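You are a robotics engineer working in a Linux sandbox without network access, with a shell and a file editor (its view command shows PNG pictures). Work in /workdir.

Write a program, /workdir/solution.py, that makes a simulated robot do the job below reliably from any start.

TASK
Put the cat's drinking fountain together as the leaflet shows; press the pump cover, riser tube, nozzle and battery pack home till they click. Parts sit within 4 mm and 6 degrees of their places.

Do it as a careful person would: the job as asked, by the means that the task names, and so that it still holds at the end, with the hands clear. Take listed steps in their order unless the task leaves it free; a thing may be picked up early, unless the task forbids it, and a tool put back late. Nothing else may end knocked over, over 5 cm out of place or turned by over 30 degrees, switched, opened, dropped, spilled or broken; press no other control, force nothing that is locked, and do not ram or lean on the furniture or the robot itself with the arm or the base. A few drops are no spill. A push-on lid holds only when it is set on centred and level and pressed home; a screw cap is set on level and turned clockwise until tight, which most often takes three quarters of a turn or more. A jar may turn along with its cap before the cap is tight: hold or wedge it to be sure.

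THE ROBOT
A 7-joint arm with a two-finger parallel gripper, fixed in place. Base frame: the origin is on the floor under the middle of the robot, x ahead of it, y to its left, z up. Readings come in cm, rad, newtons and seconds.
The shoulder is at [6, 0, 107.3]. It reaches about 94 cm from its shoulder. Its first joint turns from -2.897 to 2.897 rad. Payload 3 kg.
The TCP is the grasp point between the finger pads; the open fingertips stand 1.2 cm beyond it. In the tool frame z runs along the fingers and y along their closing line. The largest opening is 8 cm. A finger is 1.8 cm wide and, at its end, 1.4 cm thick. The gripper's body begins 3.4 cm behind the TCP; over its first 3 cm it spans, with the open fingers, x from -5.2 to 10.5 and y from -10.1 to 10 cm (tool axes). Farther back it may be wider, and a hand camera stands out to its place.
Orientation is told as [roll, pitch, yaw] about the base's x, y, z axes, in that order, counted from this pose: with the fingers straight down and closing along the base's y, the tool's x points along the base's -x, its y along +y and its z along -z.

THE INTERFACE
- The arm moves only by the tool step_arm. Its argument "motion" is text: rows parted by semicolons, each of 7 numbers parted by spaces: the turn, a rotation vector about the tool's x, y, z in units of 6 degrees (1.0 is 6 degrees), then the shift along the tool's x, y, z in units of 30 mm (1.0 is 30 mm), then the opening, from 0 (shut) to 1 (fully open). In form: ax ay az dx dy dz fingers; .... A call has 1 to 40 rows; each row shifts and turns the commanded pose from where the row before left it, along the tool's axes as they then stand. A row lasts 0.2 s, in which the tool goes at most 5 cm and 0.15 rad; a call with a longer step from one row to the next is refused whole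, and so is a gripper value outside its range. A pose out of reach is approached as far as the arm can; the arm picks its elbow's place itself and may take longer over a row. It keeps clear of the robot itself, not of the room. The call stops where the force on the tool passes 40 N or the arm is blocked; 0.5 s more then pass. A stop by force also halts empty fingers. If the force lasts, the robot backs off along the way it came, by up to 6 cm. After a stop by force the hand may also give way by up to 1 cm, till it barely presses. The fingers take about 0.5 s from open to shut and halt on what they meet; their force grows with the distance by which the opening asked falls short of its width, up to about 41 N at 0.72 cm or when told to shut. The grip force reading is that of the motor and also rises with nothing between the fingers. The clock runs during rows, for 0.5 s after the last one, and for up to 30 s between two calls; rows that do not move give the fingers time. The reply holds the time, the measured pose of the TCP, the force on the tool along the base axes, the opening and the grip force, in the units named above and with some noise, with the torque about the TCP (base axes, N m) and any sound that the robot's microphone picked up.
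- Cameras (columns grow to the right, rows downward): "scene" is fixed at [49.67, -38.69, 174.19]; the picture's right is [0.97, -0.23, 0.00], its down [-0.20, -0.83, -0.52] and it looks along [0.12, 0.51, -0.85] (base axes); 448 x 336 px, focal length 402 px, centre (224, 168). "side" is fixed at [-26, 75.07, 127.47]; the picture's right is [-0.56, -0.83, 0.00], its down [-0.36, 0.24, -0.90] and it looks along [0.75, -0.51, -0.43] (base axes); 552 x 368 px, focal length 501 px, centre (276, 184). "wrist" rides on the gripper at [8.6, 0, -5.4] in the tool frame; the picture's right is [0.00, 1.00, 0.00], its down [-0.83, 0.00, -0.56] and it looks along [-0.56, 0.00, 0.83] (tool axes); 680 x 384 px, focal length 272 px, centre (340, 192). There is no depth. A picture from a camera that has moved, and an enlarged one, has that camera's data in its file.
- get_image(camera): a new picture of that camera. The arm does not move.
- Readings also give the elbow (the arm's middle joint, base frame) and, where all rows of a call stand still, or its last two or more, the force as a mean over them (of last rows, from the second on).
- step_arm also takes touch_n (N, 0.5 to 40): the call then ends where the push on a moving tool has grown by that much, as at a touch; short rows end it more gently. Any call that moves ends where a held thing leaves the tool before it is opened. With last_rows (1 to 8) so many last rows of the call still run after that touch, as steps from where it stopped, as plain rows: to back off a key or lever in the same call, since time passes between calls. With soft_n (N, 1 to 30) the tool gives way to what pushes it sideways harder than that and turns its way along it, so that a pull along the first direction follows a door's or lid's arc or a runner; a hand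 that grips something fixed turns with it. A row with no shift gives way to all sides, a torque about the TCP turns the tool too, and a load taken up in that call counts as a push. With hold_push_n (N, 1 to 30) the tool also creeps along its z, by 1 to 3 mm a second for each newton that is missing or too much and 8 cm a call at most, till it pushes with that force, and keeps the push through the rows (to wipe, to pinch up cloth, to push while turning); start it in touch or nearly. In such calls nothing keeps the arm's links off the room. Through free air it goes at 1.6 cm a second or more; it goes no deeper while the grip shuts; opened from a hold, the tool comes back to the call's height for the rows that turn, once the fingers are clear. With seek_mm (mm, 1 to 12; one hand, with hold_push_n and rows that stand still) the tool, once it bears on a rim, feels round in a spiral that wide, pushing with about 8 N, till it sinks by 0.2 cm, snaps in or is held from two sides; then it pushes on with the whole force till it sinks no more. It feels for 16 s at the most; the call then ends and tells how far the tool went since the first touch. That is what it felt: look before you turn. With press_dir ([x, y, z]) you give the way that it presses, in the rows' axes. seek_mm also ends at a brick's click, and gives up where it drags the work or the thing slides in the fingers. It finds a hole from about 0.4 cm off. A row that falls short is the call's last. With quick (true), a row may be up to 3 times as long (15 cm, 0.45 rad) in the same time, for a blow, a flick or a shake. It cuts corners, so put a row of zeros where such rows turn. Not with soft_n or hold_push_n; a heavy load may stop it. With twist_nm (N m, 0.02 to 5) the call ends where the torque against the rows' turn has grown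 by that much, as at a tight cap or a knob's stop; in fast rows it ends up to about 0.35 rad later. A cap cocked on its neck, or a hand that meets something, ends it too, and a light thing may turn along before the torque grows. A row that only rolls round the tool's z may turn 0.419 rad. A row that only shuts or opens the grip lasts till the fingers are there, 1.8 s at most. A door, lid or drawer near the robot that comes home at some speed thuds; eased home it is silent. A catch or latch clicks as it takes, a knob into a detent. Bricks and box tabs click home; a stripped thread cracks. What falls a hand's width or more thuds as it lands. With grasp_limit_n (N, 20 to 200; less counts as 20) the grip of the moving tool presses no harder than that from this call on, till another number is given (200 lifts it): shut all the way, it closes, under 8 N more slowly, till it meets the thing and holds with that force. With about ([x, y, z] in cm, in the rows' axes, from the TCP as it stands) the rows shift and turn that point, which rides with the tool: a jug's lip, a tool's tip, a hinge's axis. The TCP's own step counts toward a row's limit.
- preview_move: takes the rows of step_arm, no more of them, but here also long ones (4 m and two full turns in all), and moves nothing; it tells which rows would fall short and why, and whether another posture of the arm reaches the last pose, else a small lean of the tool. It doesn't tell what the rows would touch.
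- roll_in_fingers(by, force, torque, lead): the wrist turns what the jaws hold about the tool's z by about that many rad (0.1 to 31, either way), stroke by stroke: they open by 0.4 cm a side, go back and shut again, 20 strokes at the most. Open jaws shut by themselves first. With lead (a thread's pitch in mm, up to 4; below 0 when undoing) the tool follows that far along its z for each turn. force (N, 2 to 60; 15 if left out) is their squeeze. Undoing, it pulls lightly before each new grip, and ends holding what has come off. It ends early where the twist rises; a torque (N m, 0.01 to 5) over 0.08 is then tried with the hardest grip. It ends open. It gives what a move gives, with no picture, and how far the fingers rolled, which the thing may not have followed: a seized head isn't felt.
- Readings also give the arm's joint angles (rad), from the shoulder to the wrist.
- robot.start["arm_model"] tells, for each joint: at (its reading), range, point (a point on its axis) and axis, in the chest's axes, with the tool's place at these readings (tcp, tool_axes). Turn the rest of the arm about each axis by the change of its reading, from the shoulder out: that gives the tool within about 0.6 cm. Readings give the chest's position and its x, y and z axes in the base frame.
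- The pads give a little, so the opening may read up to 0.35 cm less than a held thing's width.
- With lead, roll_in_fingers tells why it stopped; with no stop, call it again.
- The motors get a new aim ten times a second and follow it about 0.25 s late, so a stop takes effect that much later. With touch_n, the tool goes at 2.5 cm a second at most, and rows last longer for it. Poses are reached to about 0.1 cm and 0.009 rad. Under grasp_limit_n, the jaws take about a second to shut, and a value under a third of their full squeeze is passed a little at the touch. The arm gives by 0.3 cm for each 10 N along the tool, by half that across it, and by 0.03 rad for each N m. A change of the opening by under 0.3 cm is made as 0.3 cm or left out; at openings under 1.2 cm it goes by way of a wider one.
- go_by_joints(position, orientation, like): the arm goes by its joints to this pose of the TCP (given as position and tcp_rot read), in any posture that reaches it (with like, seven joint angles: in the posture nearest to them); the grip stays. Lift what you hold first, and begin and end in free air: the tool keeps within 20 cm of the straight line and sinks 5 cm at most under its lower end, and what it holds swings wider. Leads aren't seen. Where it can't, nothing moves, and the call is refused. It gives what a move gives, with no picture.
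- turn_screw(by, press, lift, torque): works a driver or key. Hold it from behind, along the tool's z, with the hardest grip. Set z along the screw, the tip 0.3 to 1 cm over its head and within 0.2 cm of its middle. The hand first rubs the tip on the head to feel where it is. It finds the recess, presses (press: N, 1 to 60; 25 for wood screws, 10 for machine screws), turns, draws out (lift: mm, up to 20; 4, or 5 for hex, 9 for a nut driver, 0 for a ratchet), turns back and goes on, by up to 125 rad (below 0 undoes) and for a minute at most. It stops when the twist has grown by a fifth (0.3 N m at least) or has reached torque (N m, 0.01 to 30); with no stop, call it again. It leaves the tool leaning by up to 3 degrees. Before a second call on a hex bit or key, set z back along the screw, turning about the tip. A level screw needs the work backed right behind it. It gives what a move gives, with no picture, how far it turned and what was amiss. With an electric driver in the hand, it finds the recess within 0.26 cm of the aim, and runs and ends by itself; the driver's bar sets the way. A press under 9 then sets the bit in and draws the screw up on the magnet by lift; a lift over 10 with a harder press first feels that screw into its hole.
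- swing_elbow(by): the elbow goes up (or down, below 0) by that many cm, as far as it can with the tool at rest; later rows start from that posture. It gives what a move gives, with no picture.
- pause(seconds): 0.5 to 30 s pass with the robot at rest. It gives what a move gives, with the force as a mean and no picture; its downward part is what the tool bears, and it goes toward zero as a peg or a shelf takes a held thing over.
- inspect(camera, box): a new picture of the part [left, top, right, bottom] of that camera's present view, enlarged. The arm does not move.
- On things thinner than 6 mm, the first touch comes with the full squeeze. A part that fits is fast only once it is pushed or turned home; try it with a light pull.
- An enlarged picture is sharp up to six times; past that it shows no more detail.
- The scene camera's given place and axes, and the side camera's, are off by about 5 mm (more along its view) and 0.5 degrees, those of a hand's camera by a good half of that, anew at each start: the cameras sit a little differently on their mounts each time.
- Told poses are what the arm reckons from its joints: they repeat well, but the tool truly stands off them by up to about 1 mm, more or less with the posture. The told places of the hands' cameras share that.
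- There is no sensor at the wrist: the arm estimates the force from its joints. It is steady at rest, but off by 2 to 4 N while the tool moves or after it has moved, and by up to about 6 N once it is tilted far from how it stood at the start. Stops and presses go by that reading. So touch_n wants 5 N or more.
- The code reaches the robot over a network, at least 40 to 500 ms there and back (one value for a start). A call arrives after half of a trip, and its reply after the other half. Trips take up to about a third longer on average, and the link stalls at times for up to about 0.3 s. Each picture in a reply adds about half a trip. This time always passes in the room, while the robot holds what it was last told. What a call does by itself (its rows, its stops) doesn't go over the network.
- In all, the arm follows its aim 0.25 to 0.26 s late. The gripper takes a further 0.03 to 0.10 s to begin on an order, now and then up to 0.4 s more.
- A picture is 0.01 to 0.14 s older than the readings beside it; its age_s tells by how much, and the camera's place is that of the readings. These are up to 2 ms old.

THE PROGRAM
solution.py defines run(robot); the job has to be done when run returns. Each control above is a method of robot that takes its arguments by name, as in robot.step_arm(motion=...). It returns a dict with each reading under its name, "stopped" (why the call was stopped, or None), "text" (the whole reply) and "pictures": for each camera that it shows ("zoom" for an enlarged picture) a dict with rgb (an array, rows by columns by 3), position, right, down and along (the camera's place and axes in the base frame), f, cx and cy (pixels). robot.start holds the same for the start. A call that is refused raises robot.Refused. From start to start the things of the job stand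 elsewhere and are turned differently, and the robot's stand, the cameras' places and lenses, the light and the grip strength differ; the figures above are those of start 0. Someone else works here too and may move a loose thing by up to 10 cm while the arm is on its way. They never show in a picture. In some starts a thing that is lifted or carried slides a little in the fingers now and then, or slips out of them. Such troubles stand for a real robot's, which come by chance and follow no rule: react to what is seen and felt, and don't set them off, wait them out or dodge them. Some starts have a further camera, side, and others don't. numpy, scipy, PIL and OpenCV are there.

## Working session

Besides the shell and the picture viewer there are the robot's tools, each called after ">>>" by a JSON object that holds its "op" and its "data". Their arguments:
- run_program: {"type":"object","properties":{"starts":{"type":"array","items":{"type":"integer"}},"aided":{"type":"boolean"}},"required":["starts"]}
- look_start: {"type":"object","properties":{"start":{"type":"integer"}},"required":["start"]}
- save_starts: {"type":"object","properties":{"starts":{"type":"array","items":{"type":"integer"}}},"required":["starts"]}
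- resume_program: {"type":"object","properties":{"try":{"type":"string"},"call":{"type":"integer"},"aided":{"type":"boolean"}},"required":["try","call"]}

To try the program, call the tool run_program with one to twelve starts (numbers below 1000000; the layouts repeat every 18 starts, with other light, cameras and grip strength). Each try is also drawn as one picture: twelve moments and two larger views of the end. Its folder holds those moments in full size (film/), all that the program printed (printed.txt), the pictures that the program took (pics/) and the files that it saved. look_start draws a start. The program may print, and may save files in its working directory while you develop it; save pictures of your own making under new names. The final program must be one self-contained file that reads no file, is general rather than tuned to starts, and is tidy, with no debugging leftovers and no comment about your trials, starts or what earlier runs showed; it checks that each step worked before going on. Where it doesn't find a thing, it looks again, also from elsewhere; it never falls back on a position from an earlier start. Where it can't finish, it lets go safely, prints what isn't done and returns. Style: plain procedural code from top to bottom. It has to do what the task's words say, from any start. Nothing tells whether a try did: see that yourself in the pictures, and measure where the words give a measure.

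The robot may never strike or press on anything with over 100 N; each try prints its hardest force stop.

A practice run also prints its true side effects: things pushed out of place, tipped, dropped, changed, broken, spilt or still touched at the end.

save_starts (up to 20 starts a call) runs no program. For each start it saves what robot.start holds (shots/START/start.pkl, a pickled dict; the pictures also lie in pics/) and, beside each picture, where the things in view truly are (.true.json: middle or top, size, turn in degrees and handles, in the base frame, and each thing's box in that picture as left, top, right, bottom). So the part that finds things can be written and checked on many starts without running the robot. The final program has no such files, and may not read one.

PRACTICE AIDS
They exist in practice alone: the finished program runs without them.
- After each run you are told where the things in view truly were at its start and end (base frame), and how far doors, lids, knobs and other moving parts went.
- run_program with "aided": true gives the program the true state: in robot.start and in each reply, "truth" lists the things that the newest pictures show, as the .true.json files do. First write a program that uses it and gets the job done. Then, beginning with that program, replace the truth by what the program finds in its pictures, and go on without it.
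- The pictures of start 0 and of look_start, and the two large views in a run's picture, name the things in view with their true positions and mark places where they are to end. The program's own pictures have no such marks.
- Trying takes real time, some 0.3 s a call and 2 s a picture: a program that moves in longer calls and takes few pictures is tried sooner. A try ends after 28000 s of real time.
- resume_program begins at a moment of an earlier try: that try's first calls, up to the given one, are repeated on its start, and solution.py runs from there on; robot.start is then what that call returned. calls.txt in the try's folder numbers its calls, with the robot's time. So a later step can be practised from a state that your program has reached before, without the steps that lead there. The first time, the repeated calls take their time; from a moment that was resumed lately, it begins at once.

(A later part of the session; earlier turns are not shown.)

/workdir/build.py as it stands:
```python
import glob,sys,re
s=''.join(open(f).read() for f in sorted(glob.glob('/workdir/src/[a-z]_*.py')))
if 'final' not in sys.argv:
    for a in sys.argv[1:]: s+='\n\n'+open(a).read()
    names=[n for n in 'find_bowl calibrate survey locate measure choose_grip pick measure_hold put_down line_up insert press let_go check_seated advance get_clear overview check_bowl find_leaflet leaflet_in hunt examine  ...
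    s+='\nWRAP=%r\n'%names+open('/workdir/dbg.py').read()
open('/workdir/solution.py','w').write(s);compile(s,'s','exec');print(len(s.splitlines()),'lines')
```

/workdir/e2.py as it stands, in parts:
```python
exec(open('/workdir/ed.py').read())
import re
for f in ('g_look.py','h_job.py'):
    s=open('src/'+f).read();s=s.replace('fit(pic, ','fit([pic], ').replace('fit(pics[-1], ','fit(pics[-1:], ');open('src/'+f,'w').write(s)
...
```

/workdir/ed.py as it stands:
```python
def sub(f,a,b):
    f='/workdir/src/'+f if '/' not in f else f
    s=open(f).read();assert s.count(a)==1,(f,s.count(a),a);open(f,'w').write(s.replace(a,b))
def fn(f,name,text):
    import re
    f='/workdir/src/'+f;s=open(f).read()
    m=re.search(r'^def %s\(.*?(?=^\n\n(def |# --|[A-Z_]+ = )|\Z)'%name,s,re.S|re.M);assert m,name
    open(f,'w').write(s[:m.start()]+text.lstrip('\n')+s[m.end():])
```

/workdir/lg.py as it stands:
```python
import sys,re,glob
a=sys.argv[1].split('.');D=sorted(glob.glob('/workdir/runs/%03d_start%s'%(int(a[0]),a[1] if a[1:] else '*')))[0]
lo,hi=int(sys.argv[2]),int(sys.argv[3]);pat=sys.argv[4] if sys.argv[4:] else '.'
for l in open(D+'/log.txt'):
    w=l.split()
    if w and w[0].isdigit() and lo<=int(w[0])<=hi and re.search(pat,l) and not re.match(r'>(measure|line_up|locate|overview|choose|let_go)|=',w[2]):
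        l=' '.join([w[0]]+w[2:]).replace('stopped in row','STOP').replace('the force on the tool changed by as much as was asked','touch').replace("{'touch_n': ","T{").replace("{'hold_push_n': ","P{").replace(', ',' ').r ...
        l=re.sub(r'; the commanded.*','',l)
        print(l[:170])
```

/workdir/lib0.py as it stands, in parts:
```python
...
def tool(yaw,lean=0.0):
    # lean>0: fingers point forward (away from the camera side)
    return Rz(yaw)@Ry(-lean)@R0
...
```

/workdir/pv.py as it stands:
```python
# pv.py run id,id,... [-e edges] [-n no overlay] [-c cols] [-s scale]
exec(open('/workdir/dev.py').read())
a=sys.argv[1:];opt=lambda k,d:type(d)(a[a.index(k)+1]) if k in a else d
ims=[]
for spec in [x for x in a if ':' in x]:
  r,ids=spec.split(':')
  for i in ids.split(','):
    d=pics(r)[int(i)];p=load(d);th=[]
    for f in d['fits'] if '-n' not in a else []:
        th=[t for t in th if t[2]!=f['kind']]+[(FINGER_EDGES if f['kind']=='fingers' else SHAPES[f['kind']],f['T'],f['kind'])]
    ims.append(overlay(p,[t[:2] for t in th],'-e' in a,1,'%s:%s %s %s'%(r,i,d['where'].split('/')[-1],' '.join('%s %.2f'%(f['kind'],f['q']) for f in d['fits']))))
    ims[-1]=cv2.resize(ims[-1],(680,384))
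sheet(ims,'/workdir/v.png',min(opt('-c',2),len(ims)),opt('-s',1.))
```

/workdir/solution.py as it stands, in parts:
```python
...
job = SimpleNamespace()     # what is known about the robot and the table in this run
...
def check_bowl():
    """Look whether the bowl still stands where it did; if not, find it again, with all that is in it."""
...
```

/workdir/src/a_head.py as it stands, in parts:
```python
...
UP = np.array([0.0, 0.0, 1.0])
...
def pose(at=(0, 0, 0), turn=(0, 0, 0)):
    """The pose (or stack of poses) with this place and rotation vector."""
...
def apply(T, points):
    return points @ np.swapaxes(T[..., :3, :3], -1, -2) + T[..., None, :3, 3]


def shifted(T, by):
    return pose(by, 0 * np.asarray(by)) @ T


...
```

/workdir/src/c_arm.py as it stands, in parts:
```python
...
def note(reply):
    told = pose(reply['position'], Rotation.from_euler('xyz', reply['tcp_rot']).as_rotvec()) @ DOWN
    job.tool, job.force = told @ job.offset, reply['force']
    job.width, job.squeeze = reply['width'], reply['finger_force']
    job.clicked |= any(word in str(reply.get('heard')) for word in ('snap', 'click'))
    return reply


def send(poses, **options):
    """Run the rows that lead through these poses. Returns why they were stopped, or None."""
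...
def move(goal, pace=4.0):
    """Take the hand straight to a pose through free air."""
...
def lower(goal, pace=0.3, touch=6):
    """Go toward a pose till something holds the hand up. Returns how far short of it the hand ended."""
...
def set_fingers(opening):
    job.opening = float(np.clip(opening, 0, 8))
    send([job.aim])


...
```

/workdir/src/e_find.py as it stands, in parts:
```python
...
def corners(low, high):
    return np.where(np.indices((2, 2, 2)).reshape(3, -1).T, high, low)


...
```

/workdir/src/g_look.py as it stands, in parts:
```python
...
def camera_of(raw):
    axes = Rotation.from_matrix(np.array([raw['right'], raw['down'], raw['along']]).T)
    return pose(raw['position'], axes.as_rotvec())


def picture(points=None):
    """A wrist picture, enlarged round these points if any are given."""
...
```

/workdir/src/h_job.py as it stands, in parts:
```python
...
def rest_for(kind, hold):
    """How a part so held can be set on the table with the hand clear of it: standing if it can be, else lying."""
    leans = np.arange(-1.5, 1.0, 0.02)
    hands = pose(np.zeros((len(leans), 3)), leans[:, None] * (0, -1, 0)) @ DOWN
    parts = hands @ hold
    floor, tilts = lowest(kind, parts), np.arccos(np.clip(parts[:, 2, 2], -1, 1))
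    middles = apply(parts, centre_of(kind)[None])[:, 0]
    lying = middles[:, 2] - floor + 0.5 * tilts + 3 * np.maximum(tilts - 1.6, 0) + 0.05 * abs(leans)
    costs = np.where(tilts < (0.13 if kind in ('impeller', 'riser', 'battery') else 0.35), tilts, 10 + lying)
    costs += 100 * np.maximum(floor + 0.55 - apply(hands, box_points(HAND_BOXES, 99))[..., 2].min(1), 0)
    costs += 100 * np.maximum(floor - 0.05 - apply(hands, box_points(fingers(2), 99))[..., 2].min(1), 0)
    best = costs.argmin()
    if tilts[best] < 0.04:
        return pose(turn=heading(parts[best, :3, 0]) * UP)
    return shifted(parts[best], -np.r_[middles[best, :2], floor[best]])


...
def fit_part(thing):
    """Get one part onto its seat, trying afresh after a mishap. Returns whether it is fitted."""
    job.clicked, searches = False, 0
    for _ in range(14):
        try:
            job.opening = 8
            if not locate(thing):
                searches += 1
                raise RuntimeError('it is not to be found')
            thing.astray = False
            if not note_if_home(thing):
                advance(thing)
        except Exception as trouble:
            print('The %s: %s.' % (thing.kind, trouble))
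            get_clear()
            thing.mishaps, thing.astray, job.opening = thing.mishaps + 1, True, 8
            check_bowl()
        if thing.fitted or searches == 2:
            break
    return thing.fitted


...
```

```bash
cd /workdir; cat > e3.py <<'E'
exec(open('/workdir/ed.py').read())
sub('h_job.py',"'battery') else 0.35), tilts","'battery') else 0.5), tilts")
sub('h_job.py','''            job.opening = 8
            if not locate''','''            job.opening = 8
            if thing.astray:
                check_bowl()
            if not locate''')
sub('h_job.py','''            thing.mishaps, thing.astray, job.opening = thing.mishaps + 1, True, 8
            check_bowl()
''','''            thing.mishaps, thing.astray = thing.mishaps + 1, True
''')
E
python3 e3.py; python3 build.py; cat > lint.py <<'E'
import ast,builtins,sys,symtable
s=open('/workdir/solution.py').read();t=symtable.symtable(s,'s','exec');G={x.get_name() for x in t.get_symbols() if x.is_assigned() or x.is_imported() or x.is_namespace()}|set(dir(builtins))
used=set()
def walk(t):
    for x in t.get_symbols():
        if x.is_global() and x.is_referenced():
            used.add(x.get_name())
            if x.get_name() not in G: print('undefined',t.get_name(),x.get_name())
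    for c in t.get_children(): walk(c)
walk(t);print('unused',[x.get_name() for x in t.get_symbols() if x.get_name() not in used and not x.is_referenced()])
print('long',[i+1 for i,l in enumerate(s.split('# ---- development')[0].splitlines()) if len(l)>130])
E
python3 lint.py
```

```text
1681 lines
unused []
long [123, 808, 1201, 1607]
```

>>> {"op": "run_program", "data": {"starts": [8,9,10,12,13,14,15,17], "aided": true}}

```text
start 8: the program ran to its end; ended at 830 s after 499 calls; force stops 0; side effects: none; picture: runs/046_start8/film.png
truly, at the start (base frame, cm): cat fountain bowl middle [72.6, 22.7, 78.2], turned 179.0 degrees; fountain pump middle [61.7, 39.2, 75.3], turned 68.0 degrees; impeller middle [55.0, 33.9, 75.3], turned -166.0 degrees; foam sleeve middle [44.7, 57.7, 75.7], turned -77.0 degrees; filter basket middle [61.1, 63.9, 75.7], turned -74.0 degrees; carbon filter middle [77.7, 4.3, 74.8], turned -19.0 degrees; carbon filter middle [66.2, 8.5, 74.8], turned 121.0 degrees; carbon filter middle [59.9, -7.2, 74.8], turned 77.0 degrees; steel drinking dish middle [84.2, -12.5, 75.1], turned -97.0 degrees; flower spout middle [53.5, 11.4, 74.8], turned 0.0 degrees; pump cover middle [57.0, 23.2, 75.6], turned 151.0 degrees; riser tube middle [77.8, 36.6, 74.9], turned -175.0 degrees; nozzle middle [61.4, -18.6, 74.8], turned -39.0 degrees; battery pack middle [54.1, 2.3, 75.0], turned -71.0 degrees; small drying block middle [52.8, 50.5, 74.8], turned -90.0 degrees
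truly, at the end (base frame, cm): cat fountain bowl middle [72.6, 22.7, 78.2], turned 179.0 degrees; fountain pump middle [74.4, 22.6, 76.3], turned 53.0 degrees; impeller middle [74.4, 22.7, 77.1], turned 179.0 degrees; foam sleeve middle [77.6, 25.0, 78.0], turned 144.0 degrees; filter basket middle [61.1, 63.9, 75.7], turned -74.0 degrees; carbon filter middle [77.7, 4.3, 74.8], turned -19.0 degrees; carbon filter middle [66.2, 8.5, 74.8], turned 121.0 degrees; carbon filter middle [59.9, -7.2, 74.8], turned 77.0 degrees; steel drinking dish middle [84.2, -12.5, 75.1], turned -97.0 degrees; flower spout middle [53.5, 11.4, 74.8], turned 0.0 degrees; pump cover middle [74.4, 22.6, 78.4], turned 111.0 degrees; riser tube middle [77.8, 36.6, 74.9], turned -175.0 degrees; nozzle middle [61.4, -18.6, 74.8], turned -39.0 degrees; battery pack middle [54.1, 2.3, 75.0], turned -71.0 degrees; fountain leaflet middle [96.6, 31.4, 87.3], turned -86.0 degrees
The cover: it is no longer where it was.
The sleeve: it is not in the fingers as it should be.
While getting clear: it slipped out of the fingers.
The sleeve: it is not in the fingers as it should be.
While getting clear: it slipped out of the fingers.
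The sleeve: the hand cannot get at it.
The sleeve: the hand cannot get at it.
The sleeve: the hand cannot get at it.
The sleeve: the hand cannot get at it.
The sleeve: the hand cannot get at it.
The sleeve: the hand cannot get at it.
The sleeve: the hand cannot get at it.
The sleeve: the hand cannot get at it.
The sleeve: the hand cannot get at it.
The sleeve: the hand cannot get at it.
The sleeve: the hand cannot get at it.
Not fitted: sleeve, riser, basket, filter, filter, filter, dish, flower, nozzle, battery.
calls 499 pics 138 cpu 181 t 829.6

start 9: the program ran to its end; ended at 858 s after 509 calls; force stops 0; side effects: none; picture: runs/046_start9/film.png
truly, at the start (base frame, cm): cat fountain bowl middle [58.9, -26.9, 78.2], turned -93.0 degrees; fountain pump middle [32.6, -14.1, 75.3], turned 125.0 degrees; impeller middle [29.2, 0.7, 75.3], turned 50.0 degrees; foam sleeve middle [42.1, 10.2, 75.7], turned 150.0 degrees; filter basket middle [60.1, -2.8, 75.7], turned -159.0 degrees; carbon filter middle [33.2, -38.6, 74.8], turned -101.0 degrees; carbon filter middle [32.0, -28.1, 74.8], turned -143.0 degrees; carbon filter middle [36.4, -58.9, 74.8], turned 70.0 degrees; steel drinking dish middle [61.7, -52.0, 75.1], turned -86.0 degrees; flower spout middle [32.0, -48.9, 74.8], turned -166.0 degrees; pump cover middle [43.9, -14.0, 75.6], turned 93.0 degrees; riser tube middle [40.6, 19.9, 74.9], turned 57.0 degrees; nozzle middle [44.7, -34.8, 74.8], turned -144.0 degrees; battery pack middle [41.5, -45.1, 75.0], turned -9.0 degrees; small drying block middle [37.8, 0.5, 74.8], turned -90.0 degrees; fountain leaflet middle [83.0, -29.0, 87.3], turned -89.0 degrees
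truly, at the end (base frame, cm): cat fountain bowl middle [58.9, -26.9, 78.2], turned -93.0 degrees; fountain pump middle [59.1, -25.2, 76.3], turned 124.0 degrees; impeller middle [59.1, -25.2, 77.1], turned 11.0 degrees; foam sleeve middle [57.1, -21.8, 78.0], turned -116.0 degrees; filter basket middle [60.1, -2.8, 75.7], turned -159.0 degrees; carbon filter middle [33.2, -38.6, 74.8], turned -101.0 degrees; carbon filter middle [32.0, -28.1, 74.8], turned -143.0 degrees; carbon filter middle [36.4, -58.9, 74.8], turned 70.0 degrees; steel drinking dish middle [61.7, -52.0, 75.1], turned -86.0 degrees; flower spout middle [32.0, -48.9, 74.8], turned -166.0 degrees; pump cover middle [59.1, -25.2, 78.4], turned 74.0 degrees; riser tube middle [40.4, 20.0, 74.9], turned 131.0 degrees; nozzle middle [44.7, -34.8, 74.8], turned -144.0 degrees; battery pack middle [41.5, -45.1, 75.0], turned -9.0 degrees; fountain leaflet middle [83.0, -29.0, 87.3], turned -89.0 degrees; small drying block middle [37.8, 0.5, 74.8], turned -90.0 degrees
The sleeve: it is not in the fingers as it should be.
While getting clear: it slipped out of the fingers.
The sleeve: it is not in the fingers as it should be.
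While getting clear: it slipped out of the fingers.
The sleeve: the hand cannot get at it.
The sleeve: the hand cannot get at it.
The sleeve: the hand cannot get at it.
The sleeve: the hand cannot get at it.
The sleeve: the hand cannot get at it.
The sleeve: the hand cannot get at it.
The sleeve: the hand cannot get at it.
The sleeve: the hand cannot get at it.
The sleeve: the hand cannot get at it.
The sleeve: the hand cannot get at it.
The sleeve: the hand cannot get at it.
Not fitted: sleeve, riser, basket, filter, filter, filter, dish, flower, nozzle, battery.
calls 509 pics 139 cpu 178 t 857.6

start 10: the program ran to its end; ended at 1544 s after 1196 calls; force stops 4, the hardest at 42 N; side effects: none; picture: runs/046_start10/film.png
truly, at the start (base frame, cm): cat fountain bowl middle [48.4, -27.4, 78.2], turned -97.0 degrees; fountain pump middle [63.6, -27.8, 75.3], turned 83.0 degrees; impeller middle [61.7, -7.3, 75.3], turned -50.0 degrees; foam sleeve middle [45.8, 17.3, 75.7], turned 9.0 degrees; filter basket middle [62.1, 10.8, 75.7], turned 38.0 degrees; carbon filter middle [33.8, -35.2, 74.8], turned 19.0 degrees; carbon filter middle [37.3, -44.2, 74.8], turned -56.0 degrees; carbon filter middle [42.5, -52.0, 74.8], turned -86.0 degrees; steel drinking dish middle [57.2, -60.9, 75.1], turned -84.0 degrees; flower spout middle [41.1, -59.8, 74.8], turned -48.0 degrees; pump cover middle [49.4, -4.8, 75.6], turned -49.0 degrees; riser tube middle [35.6, -13.0, 74.9], turned 90.0 degrees; nozzle middle [45.8, -76.5, 74.8], turned -106.0 degrees; battery pack middle [53.6, -43.7, 75.0], turned -25.0 degrees; small drying block middle [37.8, -4.5, 74.8], turned -90.0 degrees
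truly, at the end (base frame, cm): cat fountain bowl middle [48.4, -27.4, 78.2], turned -97.0 degrees; fountain pump middle [48.7, -25.6, 76.3], turned 46.0 degrees; impeller middle [48.8, -25.6, 77.1], turned -75.0 degrees; foam sleeve middle [48.7, -25.7, 76.7], turned -57.0 degrees; filter basket middle [48.8, -25.6, 81.1], turned 27.0 degrees; carbon filter middle [53.3, -25.9, 80.5], turned 26.0 degrees; carbon filter middle [46.3, -29.5, 80.5], turned 169.0 degrees; carbon filter middle [46.8, -21.5, 80.5], turned -65.0 degrees; steel drinking dish middle [48.9, -25.7, 82.8], turned -80.0 degrees; flower spout middle [48.8, -25.6, 84.7], turned -23.0 degrees; pump cover middle [48.8, -25.6, 78.5], turned -78.0 degrees; riser tube middle [48.8, -25.6, 82.7], turned -13.0 degrees; nozzle middle [48.8, -25.6, 86.5], turned -86.0 degrees; battery pack middle [47.3, -36.0, 78.1], turned 83.0 degrees; fountain leaflet middle [82.0, -29.8, 87.3], turned -86.0 degrees; small drying block middle [37.8, -4.5, 74.8], turned -90.0 degrees
The pump: it slipped out of the fingers.
The sleeve: it is not in the fingers as it should be.
While getting clear: it slipped out of the fingers.
The filter: the hand cannot get at it.
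A view was left out: there is no way to look there.
The filter: the hand cannot get at it.
A view was left out: there is no way to look there.
The filter: the hand cannot get at it.
A view was left out: there is no way to look there.
The filter: the hand cannot get at it.
A view was left out: there is no way to look there.
A view was left out: there is no way to look there.
The filter: the place cannot be seen from two sides.
A view was left out: there is no way to look there.
The filter: the hand cannot get at it.
A view was left out: there is no way to look there.
A view was left out: there is no way to look there.
The filter: the place cannot be seen from two sides.
A view was left out: there is no way to look there.
The filter: it is no longer where it was.
The fountain is put together.
calls 1196 pics 187 cpu 186 t 1543.7

start 12: the program ran to its end; ended at 753 s after 711 calls; force stops 0; side effects: none; picture: runs/046_start12/film.png
truly, at the start (base frame, cm): cat fountain bowl middle [19.1, 66.3, 78.2], turned 106.0 degrees; fountain pump middle [29.7, 46.2, 75.3], turned 36.0 degrees; impeller middle [-21.9, 62.2, 75.3], turned -161.0 degrees; foam sleeve middle [15.8, 43.3, 75.7], turned 81.0 degrees; filter basket middle [-3.4, 70.8, 75.7], turned -5.0 degrees; carbon filter middle [47.1, 50.4, 74.8], turned 61.0 degrees; carbon filter middle [35.1, 57.1, 74.8], turned -126.0 degrees; carbon filter middle [73.1, 47.5, 74.8], turned -140.0 degrees; steel drinking dish middle [62.2, 65.0, 75.1], turned 85.0 degrees; flower spout middle [61.1, 46.7, 74.8], turned -117.0 degrees; pump cover middle [-18.7, 52.6, 75.6], turned 17.0 degrees; riser tube middle [0.9, 53.5, 74.9], turned -118.0 degrees; nozzle middle [13.0, 49.8, 74.8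], turned -55.0 degrees; battery pack middle [37.8, 66.3, 75.0], turned 102.0 degrees; small drying block middle [-0.5, 47.8, 74.8], turned 0.0 degrees
truly, at the end (base frame, cm): cat fountain bowl middle [19.1, 66.3, 78.2], turned 106.0 degrees; fountain pump middle [19.7, 64.6, 76.3], turned 69.0 degrees; impeller middle [19.6, 64.6, 77.1], turned 165.0 degrees; foam sleeve middle [32.8, 43.6, 75.7], turned -84.0 degrees; filter basket middle [-3.4, 70.8, 75.7], turned -5.0 degrees; carbon filter middle [47.1, 50.4, 74.8], turned 61.0 degrees; carbon filter middle [35.1, 57.1, 74.8], turned -126.0 degrees; carbon filter middle [73.1, 47.5, 74.8], turned -140.0 degrees; steel drinking dish middle [62.2, 65.0, 75.1], turned 85.0 degrees; flower spout middle [61.1, 46.7, 74.8], turned -117.0 degrees; pump cover middle [19.7, 64.6, 78.4], turned -27.0 degrees; riser tube middle [0.9, 53.5, 74.9], turned -118.0 degrees; nozzle middle [13.0, 49.8, 74.8], turned -55.0 degrees; battery pack middle [37.8, 66.3, 75.0], turned 102.0 degrees; small drying block middle [-0.5, 47.8, 74.8], turned 0.0 degrees
The sleeve: it is not in the fingers as it should be.
While getting clear: it slipped out of the fingers.
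The sleeve: it is no longer where it was.
The sleeve: it is not in the fingers as it should be.
While getting clear: it slipped out of the fingers.
The sleeve: its seat cannot be reached with this grip.
The sleeve: there is no way to look there.
The sleeve: its seat cannot be reached with this grip.
The sleeve: there is no way to look there.
The sleeve: its seat cannot be reached with this grip.
While getting clear: it slipped out of the fingers.
The sleeve: there is no way to look there.
The sleeve: its seat cannot be reached with this grip.
The sleeve: there is no way to look there.
The sleeve: its seat cannot be reached with this grip.
Not fitted: sleeve, riser, basket, filter, filter, filter, dish, flower, nozzle, battery.
calls 711 pics 132 cpu 157 t 753.1

start 13: the program ran to its end; ended at 1009 s after 691 calls; force stops 16, the hardest at 49 N; side effects: none; picture: runs/046_start13/film.png
truly, at the start (base frame, cm): cat fountain bowl middle [43.4, 17.7, 78.2], turned 41.0 degrees; fountain pump middle [54.0, 29.9, 75.3], turned 109.0 degrees; impeller middle [36.9, 33.8, 75.3], turned 157.0 degrees; foam sleeve middle [22.9, 39.6, 75.7], turned 170.0 degrees; filter basket middle [34.1, 51.7, 75.7], turned 14.0 degrees; carbon filter middle [78.5, -10.8, 74.8], turned -19.0 degrees; carbon filter middle [60.5, -7.2, 74.8], turned -117.0 degrees; carbon filter middle [69.1, -9.5, 74.8], turned 27.0 degrees; steel drinking dish middle [88.7, 5.0, 75.1], turned -77.0 degrees; flower spout middle [65.4, 27.5, 74.8], turned 5.0 degrees; pump cover middle [62.3, 39.5, 75.6], turned 130.0 degrees; riser tube middle [51.4, 43.4, 74.9], turned -86.0 degrees; nozzle middle [74.2, 14.1, 74.8], turned 135.0 degrees; battery pack middle [52.6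, 5.0, 75.0], turned 33.0 degrees; small drying block middle [29.9, 30.6, 74.8], turned -45.0 degrees
truly, at the end (base frame, cm): cat fountain bowl middle [43.4, 17.7, 78.2], turned 41.0 degrees; fountain pump middle [42.0, 16.4, 76.3], turned 147.0 degrees; impeller middle [42.0, 16.4, 77.1], turned 127.0 degrees; foam sleeve middle [42.1, 16.5, 76.7], turned 101.0 degrees; filter basket middle [42.1, 16.4, 81.1], turned -82.0 degrees; carbon filter middle [46.6, 17.1, 80.5], turned 68.0 degrees; carbon filter middle [40.3, 12.3, 80.5], turned -45.0 degrees; carbon filter middle [39.3, 20.0, 80.5], turned 158.0 degrees; steel drinking dish middle [42.1, 16.5, 82.8], turned -126.0 degrees; flower spout middle [42.0, 16.5, 84.7], turned 4.0 degrees; pump cover middle [42.0, 16.4, 78.4], turned 140.0 degrees; riser tube middle [42.0, 16.4, 82.7], turned 46.0 degrees; nozzle middle [42.0, 16.4, 86.5], turned 146.0 degrees; battery pack middle [50.0, 23.4, 78.1], turned -139.0 degrees; small drying block middle [29.9, 30.6, 74.8], turned -45.0 degrees; fountain leaflet middle [78.1, 45.4, 87.3], turned -50.0 degrees
The sleeve: it slipped out of the fingers.
The sleeve: it slipped out of the fingers.
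The sleeve: it slipped out of the fingers.
The sleeve: it is not in the fingers as it should be.
While getting clear: it slipped out of the fingers.
The fountain is put together.
calls 691 pics 150 cpu 124 t 1008.4

start 14: the program ran to its end; ended at 771 s after 458 calls; force stops 0; side effects: none; picture: runs/046_start14/film.png
truly, at the start (base frame, cm): cat fountain bowl middle [17.7, 59.9, 78.2], turned 86.0 degrees; fountain pump middle [7.1, 45.4, 75.3], turned 179.0 degrees; impeller middle [17.5, 42.5, 75.3], turned -91.0 degrees; foam sleeve middle [0.4, 57.9, 75.7], turned -119.0 degrees; filter basket middle [-18.3, 76.0, 75.7], turned 27.0 degrees; carbon filter middle [40.4, 47.3, 74.8], turned 76.0 degrees; carbon filter middle [31.3, 39.6, 74.8], turned -160.0 degrees; carbon filter middle [66.4, 61.2, 74.8], turned -70.0 degrees; steel drinking dish middle [46.7, 64.1, 75.1], turned 85.0 degrees; flower spout middle [63.8, 41.3, 74.8], turned 33.0 degrees; pump cover middle [0.3, 67.1, 75.6], turned 102.0 degrees; riser tube middle [10.3, 36.6, 74.9], turned 169.0 degrees; nozzle middle [25.1, 43.1, 74.8], turned 5.0 degrees; battery pack middle [50.6, 48.4, 75.0], turned 5.0 degrees; small drying block middle [-5.5, 42.8, 74.8], turned 0.0 degrees; fountain leaflet middle [21.9, 86.4, 87.3], turned -3.0 degrees
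truly, at the end (base frame, cm): cat fountain bowl middle [17.7, 59.9, 78.2], turned 86.0 degrees; fountain pump middle [17.6, 58.0, 76.3], turned 174.0 degrees; impeller middle [17.6, 58.0, 77.1], turned -80.0 degrees; foam sleeve middle [13.6, 57.6, 78.0], turned -95.0 degrees; filter basket middle [-18.3, 76.0, 75.7], turned 27.0 degrees; carbon filter middle [40.4, 47.3, 74.8], turned 76.0 degrees; carbon filter middle [31.3, 39.6, 74.8], turned -160.0 degrees; carbon filter middle [66.4, 61.2, 74.8], turned -70.0 degrees; steel drinking dish middle [46.7, 64.1, 75.1], turned 85.0 degrees; flower spout middle [63.8, 41.3, 74.8], turned 33.0 degrees; pump cover middle [17.6, 58.0, 78.4], turned 79.0 degrees; riser tube middle [10.3, 36.6, 74.9], turned 169.0 degrees; nozzle middle [25.1, 43.1, 74.8], turned 5.0 degrees; battery pack middle [50.6, 48.4, 75.0], turned 5.0 degrees; fountain leaflet middle [21.9, 86.4, 87.3], turned -3.0 degrees; small drying block middle [-5.5, 42.8, 74.8], turned 0.0 degrees
The sleeve: it is not in the fingers as it should be.
While getting clear: it slipped out of the fingers.
The sleeve: it slipped out of the fingers.
The sleeve: the hand cannot get at it.
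The sleeve: the hand cannot get at it.
The sleeve: the hand cannot get at it.
The sleeve: the hand cannot get at it.
The sleeve: the hand cannot get at it.
The sleeve: the hand cannot get at it.
The sleeve: the hand cannot get at it.
The sleeve: the hand cannot get at it.
The sleeve: the hand cannot get at it.
The sleeve: the hand cannot get at it.
The sleeve: the hand cannot get at it.
The sleeve: the hand cannot get at it.
Not fitted: sleeve, riser, basket, filter, filter, filter, dish, flower, nozzle, battery.
calls 458 pics 130 cpu 176 t 770.9

start 15: the program ran to its end; ended at 751 s after 499 calls; force stops 0; side effects: none; picture: runs/046_start15/film.png
truly, at the start (base frame, cm): cat fountain bowl middle [42.2, 51.1, 78.2], turned -38.0 degrees; fountain pump middle [13.5, 47.5, 75.3], turned 5.0 degrees; impeller middle [46.9, 68.7, 75.3], turned -152.0 degrees; foam sleeve middle [7.9, 62.2, 75.7], turned -19.0 degrees; filter basket middle [25.5, 81.0, 75.7], turned -24.0 degrees; carbon filter middle [55.0, 22.1, 74.8], turned -50.0 degrees; carbon filter middle [42.6, 27.6, 74.8], turned -164.0 degrees; carbon filter middle [72.8, 17.2, 74.8], turned -75.0 degrees; steel drinking dish middle [81.5, 32.2, 75.1], turned 12.0 degrees; flower spout middle [53.5, 62.7, 74.8], turned -33.0 degrees; pump cover middle [31.2, 62.7, 75.6], turned 72.0 degrees; riser tube middle [26.0, 48.9, 74.9], turned -54.0 degrees; nozzle middle [30.4, 36.2, 74.8], turned 86.0 degrees; battery pack middle [59.2, 37.5, 75.0], turned -132.0 degrees; small drying block middle [15.8, 58.9, 74.8], turned -45.0 degrees
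truly, at the end (base frame, cm): cat fountain bowl middle [42.2, 51.1, 78.2], turned -38.0 degrees; fountain pump middle [40.8, 52.2, 76.3], turned -19.0 degrees; impeller middle [40.8, 52.2, 77.1], turned 18.0 degrees; foam sleeve middle [37.7, 49.8, 78.0], turned -44.0 degrees; filter basket middle [25.5, 81.0, 75.7], turned -24.0 degrees; carbon filter middle [55.0, 22.1, 74.8], turned -50.0 degrees; carbon filter middle [42.6, 27.6, 74.8], turned -164.0 degrees; carbon filter middle [72.8, 17.2, 74.8], turned -75.0 degrees; steel drinking dish middle [81.5, 32.2, 75.1], turned 12.0 degrees; flower spout middle [53.5, 62.7, 74.8], turned -33.0 degrees; pump cover middle [40.8, 52.2, 78.4], turned -8.0 degrees; riser tube middle [26.0, 48.9, 74.9], turned -54.0 degrees; nozzle middle [30.4, 36.2, 74.8], turned 86.0 degrees; battery pack middle [59.2, 37.5, 75.0], turned -132.0 degrees; fountain leaflet middle [63.3, 73.4, 87.3], turned -45.0 degrees; small drying block middle [15.8, 58.9, 74.8], turned -45.0 degrees
The sleeve: it is not in the fingers as it should be.
While getting clear: it slipped out of the fingers.
The sleeve: it slipped out of the fingers.
The sleeve: it is not in the fingers as it should be.
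While getting clear: it slipped out of the fingers.
The sleeve: the hand cannot get at it.
The sleeve: the hand cannot get at it.
The sleeve: the hand cannot get at it.
The sleeve: the hand cannot get at it.
The sleeve: the hand cannot get at it.
The sleeve: the hand cannot get at it.
The sleeve: the hand cannot get at it.
The sleeve: the hand cannot get at it.
The sleeve: the hand cannot get at it.
The sleeve: the hand cannot get at it.
Not fitted: sleeve, riser, basket, filter, filter, filter, dish, flower, nozzle, battery.
calls 499 pics 133 cpu 167 t 750.7

start 17: the program ran to its end; ended at 2356 s after 2177 calls; force stops 0; side effects: none; picture: runs/046_start17/film.png
truly, at the start (base frame, cm): cat fountain bowl middle [23.1, 46.6, 78.2], turned 65.0 degrees; fountain pump middle [33.1, 64.2, 75.3], turned -9.0 degrees; impeller middle [-0.6, 77.6, 75.3], turned 65.0 degrees; foam sleeve middle [12.8, 75.6, 75.7], turned -39.0 degrees; filter basket middle [-16.2, 68.3, 75.7], turned -130.0 degrees; carbon filter middle [36.8, 72.4, 74.8], turned -41.0 degrees; carbon filter middle [66.2, 43.6, 74.8], turned 154.0 degrees; carbon filter middle [41.1, 43.4, 74.8], turned -103.0 degrees; steel drinking dish middle [51.0, 69.5, 75.1], turned -3.0 degrees; flower spout middle [65.8, 56.7, 74.8], turned -57.0 degrees; pump cover middle [1.7, 65.5, 75.6], turned -117.0 degrees; riser tube middle [-9.6, 52.7, 74.9], turned 45.0 degrees; nozzle middle [56.9, 57.1, 74.8], turned -28.0 degrees; battery pack middle [28.1, 71.4, 75.0], turned -148.0 degrees; small drying block middle [-0.5, 47.8, 74.8], turned 0.0 degrees
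truly, at the end (base frame, cm): cat fountain bowl middle [23.1, 46.6, 78.2], turned 65.0 degrees; fountain pump middle [22.2, 45.0, 76.3], turned 14.0 degrees; impeller middle [22.2, 45.0, 77.1], turned 51.0 degrees; foam sleeve middle [22.3, 45.1, 76.7], turned -85.0 degrees; filter basket middle [22.2, 45.1, 81.1], turned -177.0 degrees; carbon filter middle [25.9, 47.5, 80.5], turned 158.0 degrees; carbon filter middle [22.4, 40.5, 80.5], turned -142.0 degrees; steel drinking dish middle [22.2, 45.0, 82.8], turned 31.0 degrees; flower spout middle [22.2, 45.1, 84.7], turned -37.0 degrees; pump cover middle [22.2, 45.0, 78.4], turned -133.0 degrees; riser tube middle [22.2, 45.0, 82.7], turned 37.0 degrees; nozzle middle [22.2, 45.0, 86.5], turned -9.0 degrees; battery pack middle [26.7, 54.5, 79.0], turned -116.0 degrees

While getting clear: it slipped out of the fingers.
The battery: it does not seem to sit home.
The battery: it is not to be found.
A view was left out: there is no way to look there.
A view was left out: there is no way to look there.
A view was left out: there is no way to look there.
The battery: the place cannot be seen from two sides.
A view was left out: there is no way to look there.
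A view was left out: there is no way to look there.
A view was left out: there is no way to look there.
The battery: the place cannot be seen from two sides.
A view was left out: there is no way to look there.
A view was left out: there is no way to look there.
A view was left out: there is no way to look there.
The battery: the place cannot be seen from two sides.
A view was left out: there is no way to look there.
A view was left out: there is no way to look there.
A view was left out: there is no way to look there.
The battery: the place cannot be seen from two sides.
A view was left out: there is no way to look there.
A view was left out: there is no way to look there.
A view was left out: there is no way to look there.
The battery: the place cannot be seen from two sides.
A view was left out: there is no way to look there.
A view was left out: there is no way to look there.
A view was left out: there is no way to look there.
The battery: the place cannot be seen from two sides.
A view was left out: there is no way to look there.
A view was left out: there is no way to look there.
A view was left out: there is no way to look there.
The battery: the place cannot be seen from two sides.
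A view was left out: there is no way to look there.
A view was left out: there is no way to look there.
A view was left out: there is no way to look there.
The battery: the place cannot be seen from two sides.
A view was left out: there is no way to look there.
A view was left out: there is no way to look there.
A view was left out: there is no way to look there.
The battery: the place cannot be seen from two sides.
A view was left out: there is no way to look there.
A view was left out: there is no way to look there.
A view was left out: there is no way to look there.
The battery: the place cannot be seen from two sides.
A view was left out: there is no way to look there.
A view was left out: there is no way to look there.
A view was left out: there is no way to look there.
The battery: the place cannot be seen from two sides.
Not fitted: battery.
calls 2177 pics 501 cpu 315 t 2356.0
```

```bash
cd /workdir; for r in 46.9 46.13; do f=$(ls -d runs/046_start${r#46.})/log.txt; n=$(grep -m1 '>pick sleeve' $f | awk '{print $1}'); python3 lg.py $r $n $((n+16)) | cut -c1-150; done; grep -h "leaflet \[" runs/046_*/log.txt
```

```text
150 grip True ([42.18 10.09 77.58 -0.0 0.0 0.0 -0.27] (7.1 5.6))
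150 >pick sleeve
151 step 5 [42.11 10.14 82.57] [0.005 0.002 -0.002] F [-0.9 0.9 1.6] w 7.11 0.0
152 fit#39 sleeve q0.77 d [0 0.04 0 ] [ 0 0 -0.] ERR [0.08 -0.06 -0.02] tilt 0.0/0
153 step 1 [42.14 10.17 80.53] [0.004 0.002 0.0] F [-1.8 0.6 1.9] w 7.11 0.1
154 step 6 T{7} [42.14 10.13 77.54] [0.002 0.003 0.0] F [-1.3 -0.4 2.1] w 7.11 0.1
155 step 1 [42.14 10.14 77.56] [0.003 0.002 0.0] F [-1.4 -0.5 2.4] w 5.43 0.8
156 step 3 [42.11 10.22 80.07] [0.002 0.002 0.0] F [-1.4 0.9 0.7] w 5.43 1.0
156 >insert sleeve
158 step 1 [42.14 10.16 80.02] [0.002 0.002 0.0] F [-0.2 1.1 1.6] w 4.69 2.6 STOP 1: the held thing left the tool
159 step 2 [42.18 10.12 87.94] [0.0 0.0 -0.002] F [-0.6 -1.2 1.9] w 4.71 3.2
160 step 10 [58.96 -25.0 87.88] [0.0 0.007 -0.565] F [0.6 0.4 1.5] w 4.71 3.2
161 step 8 T{8} [58.9 -25.05 83.92] [-0.002 0.004 -0.574] F [-0.4 0.1 1.7] w 4.71 2.5
162 step 1 [58.9 -25.04 83.93] [-0.002 0.004 -0.574] F [-0.3 0.0 1.7] w 5.42 0.0
163 fit#40 sleeve q0.16 d [ 1.01 -0.01 0.44] [ 0 14.7 0 ] ERR [0.26 -1.06 2.43] tilt 14.9/48
164 fit#41 sleeve q0.29 d [ 1.58 0.09 -0.54] [-2.6 33.5 0 ] ERR [0.22 -1.0 3.38] tilt 33.8/51
164 ! it is not in the fingers as it should be
164 ! it is not in the fingers as it should be
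164 ! it is not in the fingers as it should be
164 >get_clear
165 step 1 [58.9 -25.04 83.93] [-0.002 0.004 -0.574] F [-0.4 0.0 1.7] w 4.71 0.1
166 step 4 [58.93 -25.07 88.98] [-0.002 0.004 -0.574] F [-0.3 0.6 1.9] w 4.71 0.0
121 grip True ([22.89 39.73 77.62 -0.0 -0.0 0.0 -0.12] (7.1 5.6))
121 >pick sleeve
122 step 4 [22.9 39.7 82.62] [-0.003 0.002 1.051] F [-0.3 -0.5 -0.2] w 7.11 0.0
123 fit#31 sleeve q0.75 d [0.02 0.02 0 ] [0 0 0.] ERR [0.01 0.15 0.02] tilt 0.0/0
124 step 1 [22.97 39.62 80.56] [0.002 -0.003 1.049] F [-0.4 -1.5 0.4] w 7.11 0.1
125 step 6 T{7} [22.98 39.6 77.62] [0.002 -0.003 1.049] F [-0.3 -0.7 0.9] w 7.11 0.0
126 step 1 [22.98 39.59 77.64] [0.002 -0.003 1.049] F [-0.3 -0.7 1.0] w 5.24 1.4
127 step 3 [23.0 39.61 80.15] [-0.002 0.0 1.049] F [0.7 -0.4 -0.4] w 5.52 0.1
127 >insert sleeve
129 step 1 [23.0 39.61 80.14] [-0.002 0.0 1.049] F [0.6 -0.4 -0.3] w 4.73 0.0
130 step 2 [22.96 39.6 88.04] [-0.002 -0.002 1.049] F [0.5 0.0 -1.8] w 4.73 0.0
130 ! it slipped out of the fingers
130 ! it slipped out of the fingers
130 >get_clear
131 step 1 [22.92 39.64 88.01] [-0.002 0.0 1.049] F [0.5 0.1 -2.0] w 5.72 0.1
132 step 4 [22.94 39.6 93.02] [-0.002 0.0 1.049] F [0.3 -0.6 -0.2] w 5.72 0.1
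132 >check_bowl
134 step 8 [42.61 16.65 103.23] [0.004 0.45 0.433] F [0.9 2.3 0.3] w 8.01 0.1
135 fit#32 bowl q0.71 d [-0.05 -0.04 0 ] [ 0 0 -0.] ERR [0.14 0.1 0.02] tilt 0.0/0
135 >hunt sleeve
137 step 10 [13.93 42.64 96.99] [-0.003 0.0 -0.335] F [0.9 -0.6 0.3] w 8.01 0.1
  18   19.3  leaflet [ 72.22 -30.59  74.  ] 5.0 1.4300121
  12    9.9  leaflet [18.35 81.89 74.  ] 92.0 1.1978772
   9    7.0  leaflet [70.89 39.34 74.  ] 40.0 1.557417
   9    8.5  leaflet [20.78 76.59 74.  ] 87.0 1.3657568
  11   11.2  leaflet [56.35 66.23 74.  ] 45.0 1.4463973
  18   15.1  leaflet [22.23 82.93 74.  ] 87.0 1.1679488
  12   10.6  leaflet [86.75 30.77 74.  ] 5.0 0.73832214
  18   18.2  leaflet [86.72 31.01 74.  ] 4.0 1.028685
   9    7.8  leaflet [ 73.   -29.23  74.  ] 1.0 1.6636051
```

```bash
cd /workdir; python3 rep.py 46.10 46.13 46.17 46.14 46.9 | cut -c1-200 | awk '!s[$2$3$5$6$7$8]++ || /==/' | head -60
```

```text
== 046_start10 ['The fountain is put together.', 'calls 1196 pics 187 cpu 186 t 1543.7']
   46 pump THUD@62 62! it slipped out of the fingers 
   67 pump hunt examine L 
   163 sleeve L 183! it is not in the fingers as it should be 
   190 sleeve hunt examine 
   314 filter 351! the hand cannot get at it 
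   356 filter hunt examine 430! the hand cannot get at it 
   435 filter hunt examine 508! the hand cannot get at it 
   513 filter hunt examine 586! the hand cannot get at it 
   591 filter hunt examine 650! the place cannot be seen from two sides 
   655 filter hunt examine 728! the hand cannot get at it 
   733 filter hunt examine 792! the place cannot be seen from two sides 
   797 filter hunt examine L 
   873 filter 884! it is no longer where it was 
   1009 nozzle put_down 
   1045 nozzle hunt examine L 
   1127 battery hunt examine put_down 
   1165 battery L seek 
== 046_start13 ['The fountain is put together.', 'calls 691 pics 150 cpu 124 t 1008.4']
   115 sleeve 130! it slipped out of the fingers 
   135 sleeve hunt examine 163! it slipped out of the fingers 
   168 sleeve hunt examine 196! it slipped out of the fingers 
   201 sleeve hunt examine L 234! it is not in the fingers as it should be 
   641 battery hunt examine L seek 
== 046_start17 ['Not fitted: battery.', 'calls 2177 pics 501 cpu 315 t 2356.0']
   363 dish L seek 
   487 battery hunt examine L seek 544! it does not seem to sit home 
   558 battery hunt hunt survey hunt hunt hunt hunt hunt hunt hunt hunt 
== 046_start14 ['Not fitted: sleeve, riser, basket, filter, filter, filter, dish, flower, nozzle, battery.', 'calls 458 pics 130 cpu 176 t 770.9']
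   148 sleeve hunt examine put_down 179! it slipped out of the fingers 
   184 sleeve hunt examine 202! the hand cannot get at it 
   207 sleeve hunt examine 225! the hand cannot get at it 
   230 sleeve hunt examine 248! the hand cannot get at it 
   253 sleeve hunt examine 271! the hand cannot get at it 
   276 sleeve hunt examine 294! the hand cannot get at it 
   299 sleeve hunt examine 317! the hand cannot get at it 
   322 sleeve hunt examine 340! the hand cannot get at it 
   345 sleeve hunt examine 363! the hand cannot get at it 
   368 sleeve hunt examine 386! the hand cannot get at it 
   391 sleeve hunt examine 409! the hand cannot get at it 
   414 sleeve hunt examine 432! the hand cannot get at it 
   437 sleeve hunt examine 455! the hand cannot get at it 
== 046_start9 ['Not fitted: sleeve, riser, basket, filter, filter, filter, dish, flower, nozzle, battery.', 'calls 509 pics 139 cpu 178 t 857.6']
   60 impeller put_down 
   171 sleeve hunt examine put_down 
   216 sleeve hunt examine L 251! it is not in the fingers as it should be 
   258 sleeve hunt examine 276! the hand cannot get at it 
   281 sleeve hunt examine 299! the hand cannot get at it 
   304 sleeve hunt examine 322! the hand cannot get at it 
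   327 sleeve hunt examine 345! the hand cannot get at it 
   350 sleeve hunt examine 368! the hand cannot get at it 
   373 sleeve hunt examine 391! the hand cannot get at it 
   396 sleeve hunt examine 414! the hand cannot get at it 
   419 sleeve hunt examine 437! the hand cannot get at it 
   442 sleeve hunt examine 460! the hand cannot get at it 
   465 sleeve hunt examine 483! the hand cannot get at it 
   488 sleeve hunt examine 506! the hand cannot get at it 
```

```bash
cd /workdir; cat > x_sl.py <<'E'
def run(robot):
    job.robot, job.offset, job.mount_error, job.clicked = robot, np.eye(4), np.eye(4), False
    note(robot.start);job.aim, job.opening, job.held,job.hold,job.leaflet,job.things,job.table = job.tool, 5.4, None,None,None,[],74
    job.shoulder=np.array([6,0,107.3]);job.mount=pose((8.6,0,-5.4))@pose(turn=(0,-0.594,0))@pose(turn=np.pi/2*UP)
    r=robot.get_image(camera='wrist');job.mount=inv(job.tool)@camera_of(r['pictures']['wrist'])
    for o in (5.4,5.0,4.6,4.0):
        set_fingers(o);send([job.aim]*3);print(o,job.width,job.squeeze)
        picture(apply(job.tool,corners((-4,-4,0),(4,4,4))))
E
python3 build.py x_sl.py
```

```text
1691 lines
```

>>> {"op": "resume_program", "data": {"try": "046_start9", "call": 156, "aided": true}}

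```text
start 9: the program ran to its end; ended at 200 s after 3 calls; force stops 0; side effects: wj foam is still touched; picture: runs/047_start9/film.png
truly, at the start (base frame, cm): cat fountain bowl middle [58.9, -26.9, 78.2], turned -93.0 degrees; fountain pump middle [32.6, -14.1, 75.3], turned 125.0 degrees; impeller middle [29.2, 0.7, 75.3], turned 50.0 degrees; foam sleeve middle [42.1, 10.2, 75.7], turned 150.0 degrees; filter basket middle [60.1, -2.8, 75.7], turned -159.0 degrees; carbon filter middle [33.2, -38.6, 74.8], turned -101.0 degrees; carbon filter middle [32.0, -28.1, 74.8], turned -143.0 degrees; carbon filter middle [36.4, -58.9, 74.8], turned 70.0 degrees; steel drinking dish middle [61.7, -52.0, 75.1], turned -86.0 degrees; flower spout middle [32.0, -48.9, 74.8], turned -166.0 degrees; pump cover middle [43.9, -14.0, 75.6], turned 93.0 degrees; riser tube middle [40.6, 19.9, 74.9], turned 57.0 degrees; nozzle middle [44.7, -34.8, 74.8], turned -144.0 degrees; battery pack middle [41.5, -45.1, 75.0], turned -9.0 degrees; small drying block middle [37.8, 0.5, 74.8], turned -90.0 degrees; fountain leaflet middle [83.0, -29.0, 87.3], turned -89.0 degrees
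truly, at the end (base frame, cm): cat fountain bowl middle [58.9, -26.9, 78.2], turned -93.0 degrees; fountain pump middle [59.0, -25.0, 76.3], turned 123.0 degrees; impeller middle [58.9, -25.0, 77.1], turned 12.0 degrees; foam sleeve middle [42.1, 10.2, 78.2], turned 150.0 degrees; filter basket middle [60.1, -2.8, 75.7], turned -159.0 degrees; carbon filter middle [33.2, -38.6, 74.8], turned -101.0 degrees; carbon filter middle [32.0, -28.1, 74.8], turned -143.0 degrees; carbon filter middle [36.4, -58.9, 74.8], turned 70.0 degrees; steel drinking dish middle [61.7, -52.0, 75.1], turned -86.0 degrees; flower spout middle [32.0, -48.9, 74.8], turned -166.0 degrees; pump cover middle [59.0, -25.0, 78.4], turned 73.0 degrees; riser tube middle [40.4, 20.0, 74.9], turned 131.0 degrees; nozzle middle [44.7, -34.8, 74.8], turned -144.0 degrees; battery pack middle [41.5, -45.1, 75.0], turned -9.0 degrees; small drying block middle [37.8, 0.5, 74.8], turned -90.0 degrees
5.4 5.43 0.7
Traceback (most recent call last):
  File "solution.py", line 1688, in run
    try: _run(_Rob(robot))
         ~~~~^^^^^^^^^^^^^
  File "solution.py", line 1615, in run
    picture(apply(job.tool,corners((-4,-4,0),(4,4,4))))
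    ~~~~~~~^^^^^^^^^^^^^^^^^^^^^^^^^^^^^^^^^^^^^^^^^^^^
  File "solution.py", line 1659, in picture
    p=_picture(*a);p.id=len(_P);p.truth=_S['truth']
  File "solution.py", line 775, in picture
    lens = job.robot.start['pictures']['wrist']
           ~~~~~~~~~~~~~~~~~~~~~~~~~~~^^^^^^^^^
KeyError: 'wrist'

calls 3 pics 0 cpu 0 t 199.8
```

```bash
cd /workdir; sed -i "s/r=robot.get_image(camera='wrist');/r=robot.get_image(camera='wrist');robot.start['pictures']=r['pictures'];/" x_sl.py; python3 build.py x_sl.py
```

```text
1691 lines
```

>>> {"op": "resume_program", "data": {"try": "046_start9", "call": 156}}

```text
start 9: the program ran to its end; ended at 208 s after 13 calls; force stops 0; side effects: wj foam is still touched; picture: runs/048_start9/film.png
truly, at the start (base frame, cm): cat fountain bowl middle [58.9, -26.9, 78.2], turned -93.0 degrees; fountain pump middle [32.6, -14.1, 75.3], turned 125.0 degrees; impeller middle [29.2, 0.7, 75.3], turned 50.0 degrees; foam sleeve middle [42.1, 10.2, 75.7], turned 150.0 degrees; filter basket middle [60.1, -2.8, 75.7], turned -159.0 degrees; carbon filter middle [33.2, -38.6, 74.8], turned -101.0 degrees; carbon filter middle [32.0, -28.1, 74.8], turned -143.0 degrees; carbon filter middle [36.4, -58.9, 74.8], turned 70.0 degrees; steel drinking dish middle [61.7, -52.0, 75.1], turned -86.0 degrees; flower spout middle [32.0, -48.9, 74.8], turned -166.0 degrees; pump cover middle [43.9, -14.0, 75.6], turned 93.0 degrees; riser tube middle [40.6, 19.9, 74.9], turned 57.0 degrees; nozzle middle [44.7, -34.8, 74.8], turned -144.0 degrees; battery pack middle [41.5, -45.1, 75.0], turned -9.0 degrees; small drying block middle [37.8, 0.5, 74.8], turned -90.0 degrees; fountain leaflet middle [83.0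, -29.0, 87.3], turned -89.0 degrees
truly, at the end (base frame, cm): cat fountain bowl middle [58.9, -26.9, 78.2], turned -93.0 degrees; foam sleeve middle [42.1, 10.2, 78.0], turned 150.0 degrees; filter basket middle [60.1, -2.8, 75.7], turned -159.0 degrees; carbon filter middle [33.2, -38.6, 74.8], turned -101.0 degrees; carbon filter middle [32.0, -28.1, 74.8], turned -143.0 degrees; carbon filter middle [36.4, -58.9, 74.8], turned 70.0 degrees; steel drinking dish middle [61.7, -52.0, 75.1], turned -86.0 degrees; flower spout middle [32.0, -48.9, 74.8], turned -166.0 degrees; riser tube middle [40.4, 20.0, 74.9], turned 131.0 degrees; nozzle middle [44.7, -34.8, 74.8], turned -144.0 degrees; battery pack middle [41.5, -45.1, 75.0], turned -9.0 degrees; small drying block middle [37.8, 0.5, 74.8], turned -90.0 degrees
5.4 5.43 0.7
5.0 5.0 1.1
4.6 4.6 2.9
4.0 4.12 6.9
calls 13 pics 4 cpu 0 t 207.3
```

```bash
cd /workdir; python3 pv.py 48:0,1,2,3 -s 0.7
```

```text
(no output)
```

View /workdir/v.png

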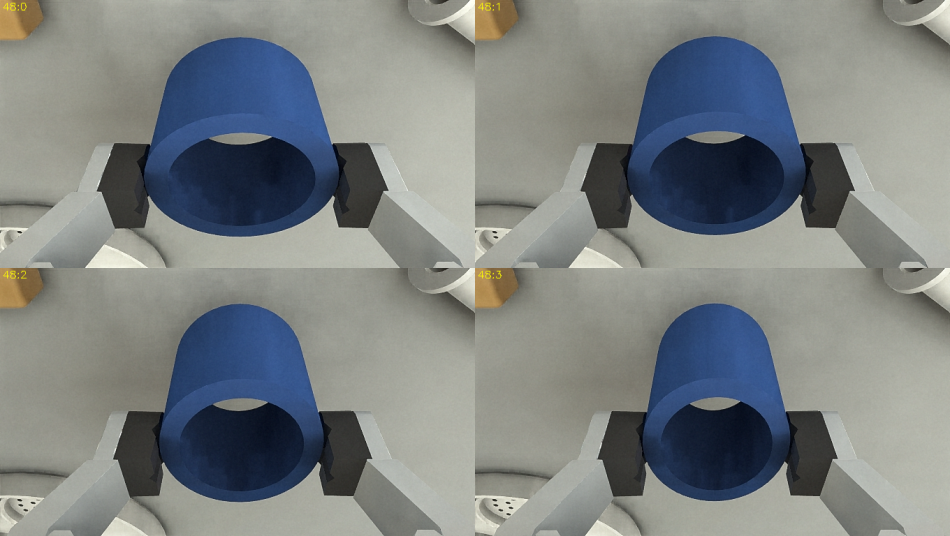

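```bash
cd /workdir; cat > x_sl.py <<'E'
def run(robot):
    job.robot, job.offset, job.mount_error, job.clicked = robot, np.eye(4), np.eye(4), False
    note(robot.start);job.aim, job.opening, job.held,job.hold,job.leaflet,job.things,job.table = job.tool, 4.7, None,None,None,[],74
    job.shoulder=np.array([6,0,107.3])
    def T():
        t=robot.get_image(camera='wrist')['truth'];return [np.array([x['centre'] for x in t if x['name']==n][0]) for n in('foam sleeve','pump cover')]
    s,c=T();print(s,c);move(shifted(job.aim,(c-s)*(1,1,0)));print(T())
    for k in range(3):
        lower(shifted(job.aim,(79.3-job.aim[2,3])*UP),0.2,6+4*k);print(job.tool[:3,3],job.width,job.squeeze,job.force,T())
E
python3 build.py x_sl.py
```

```text
1692 lines
```

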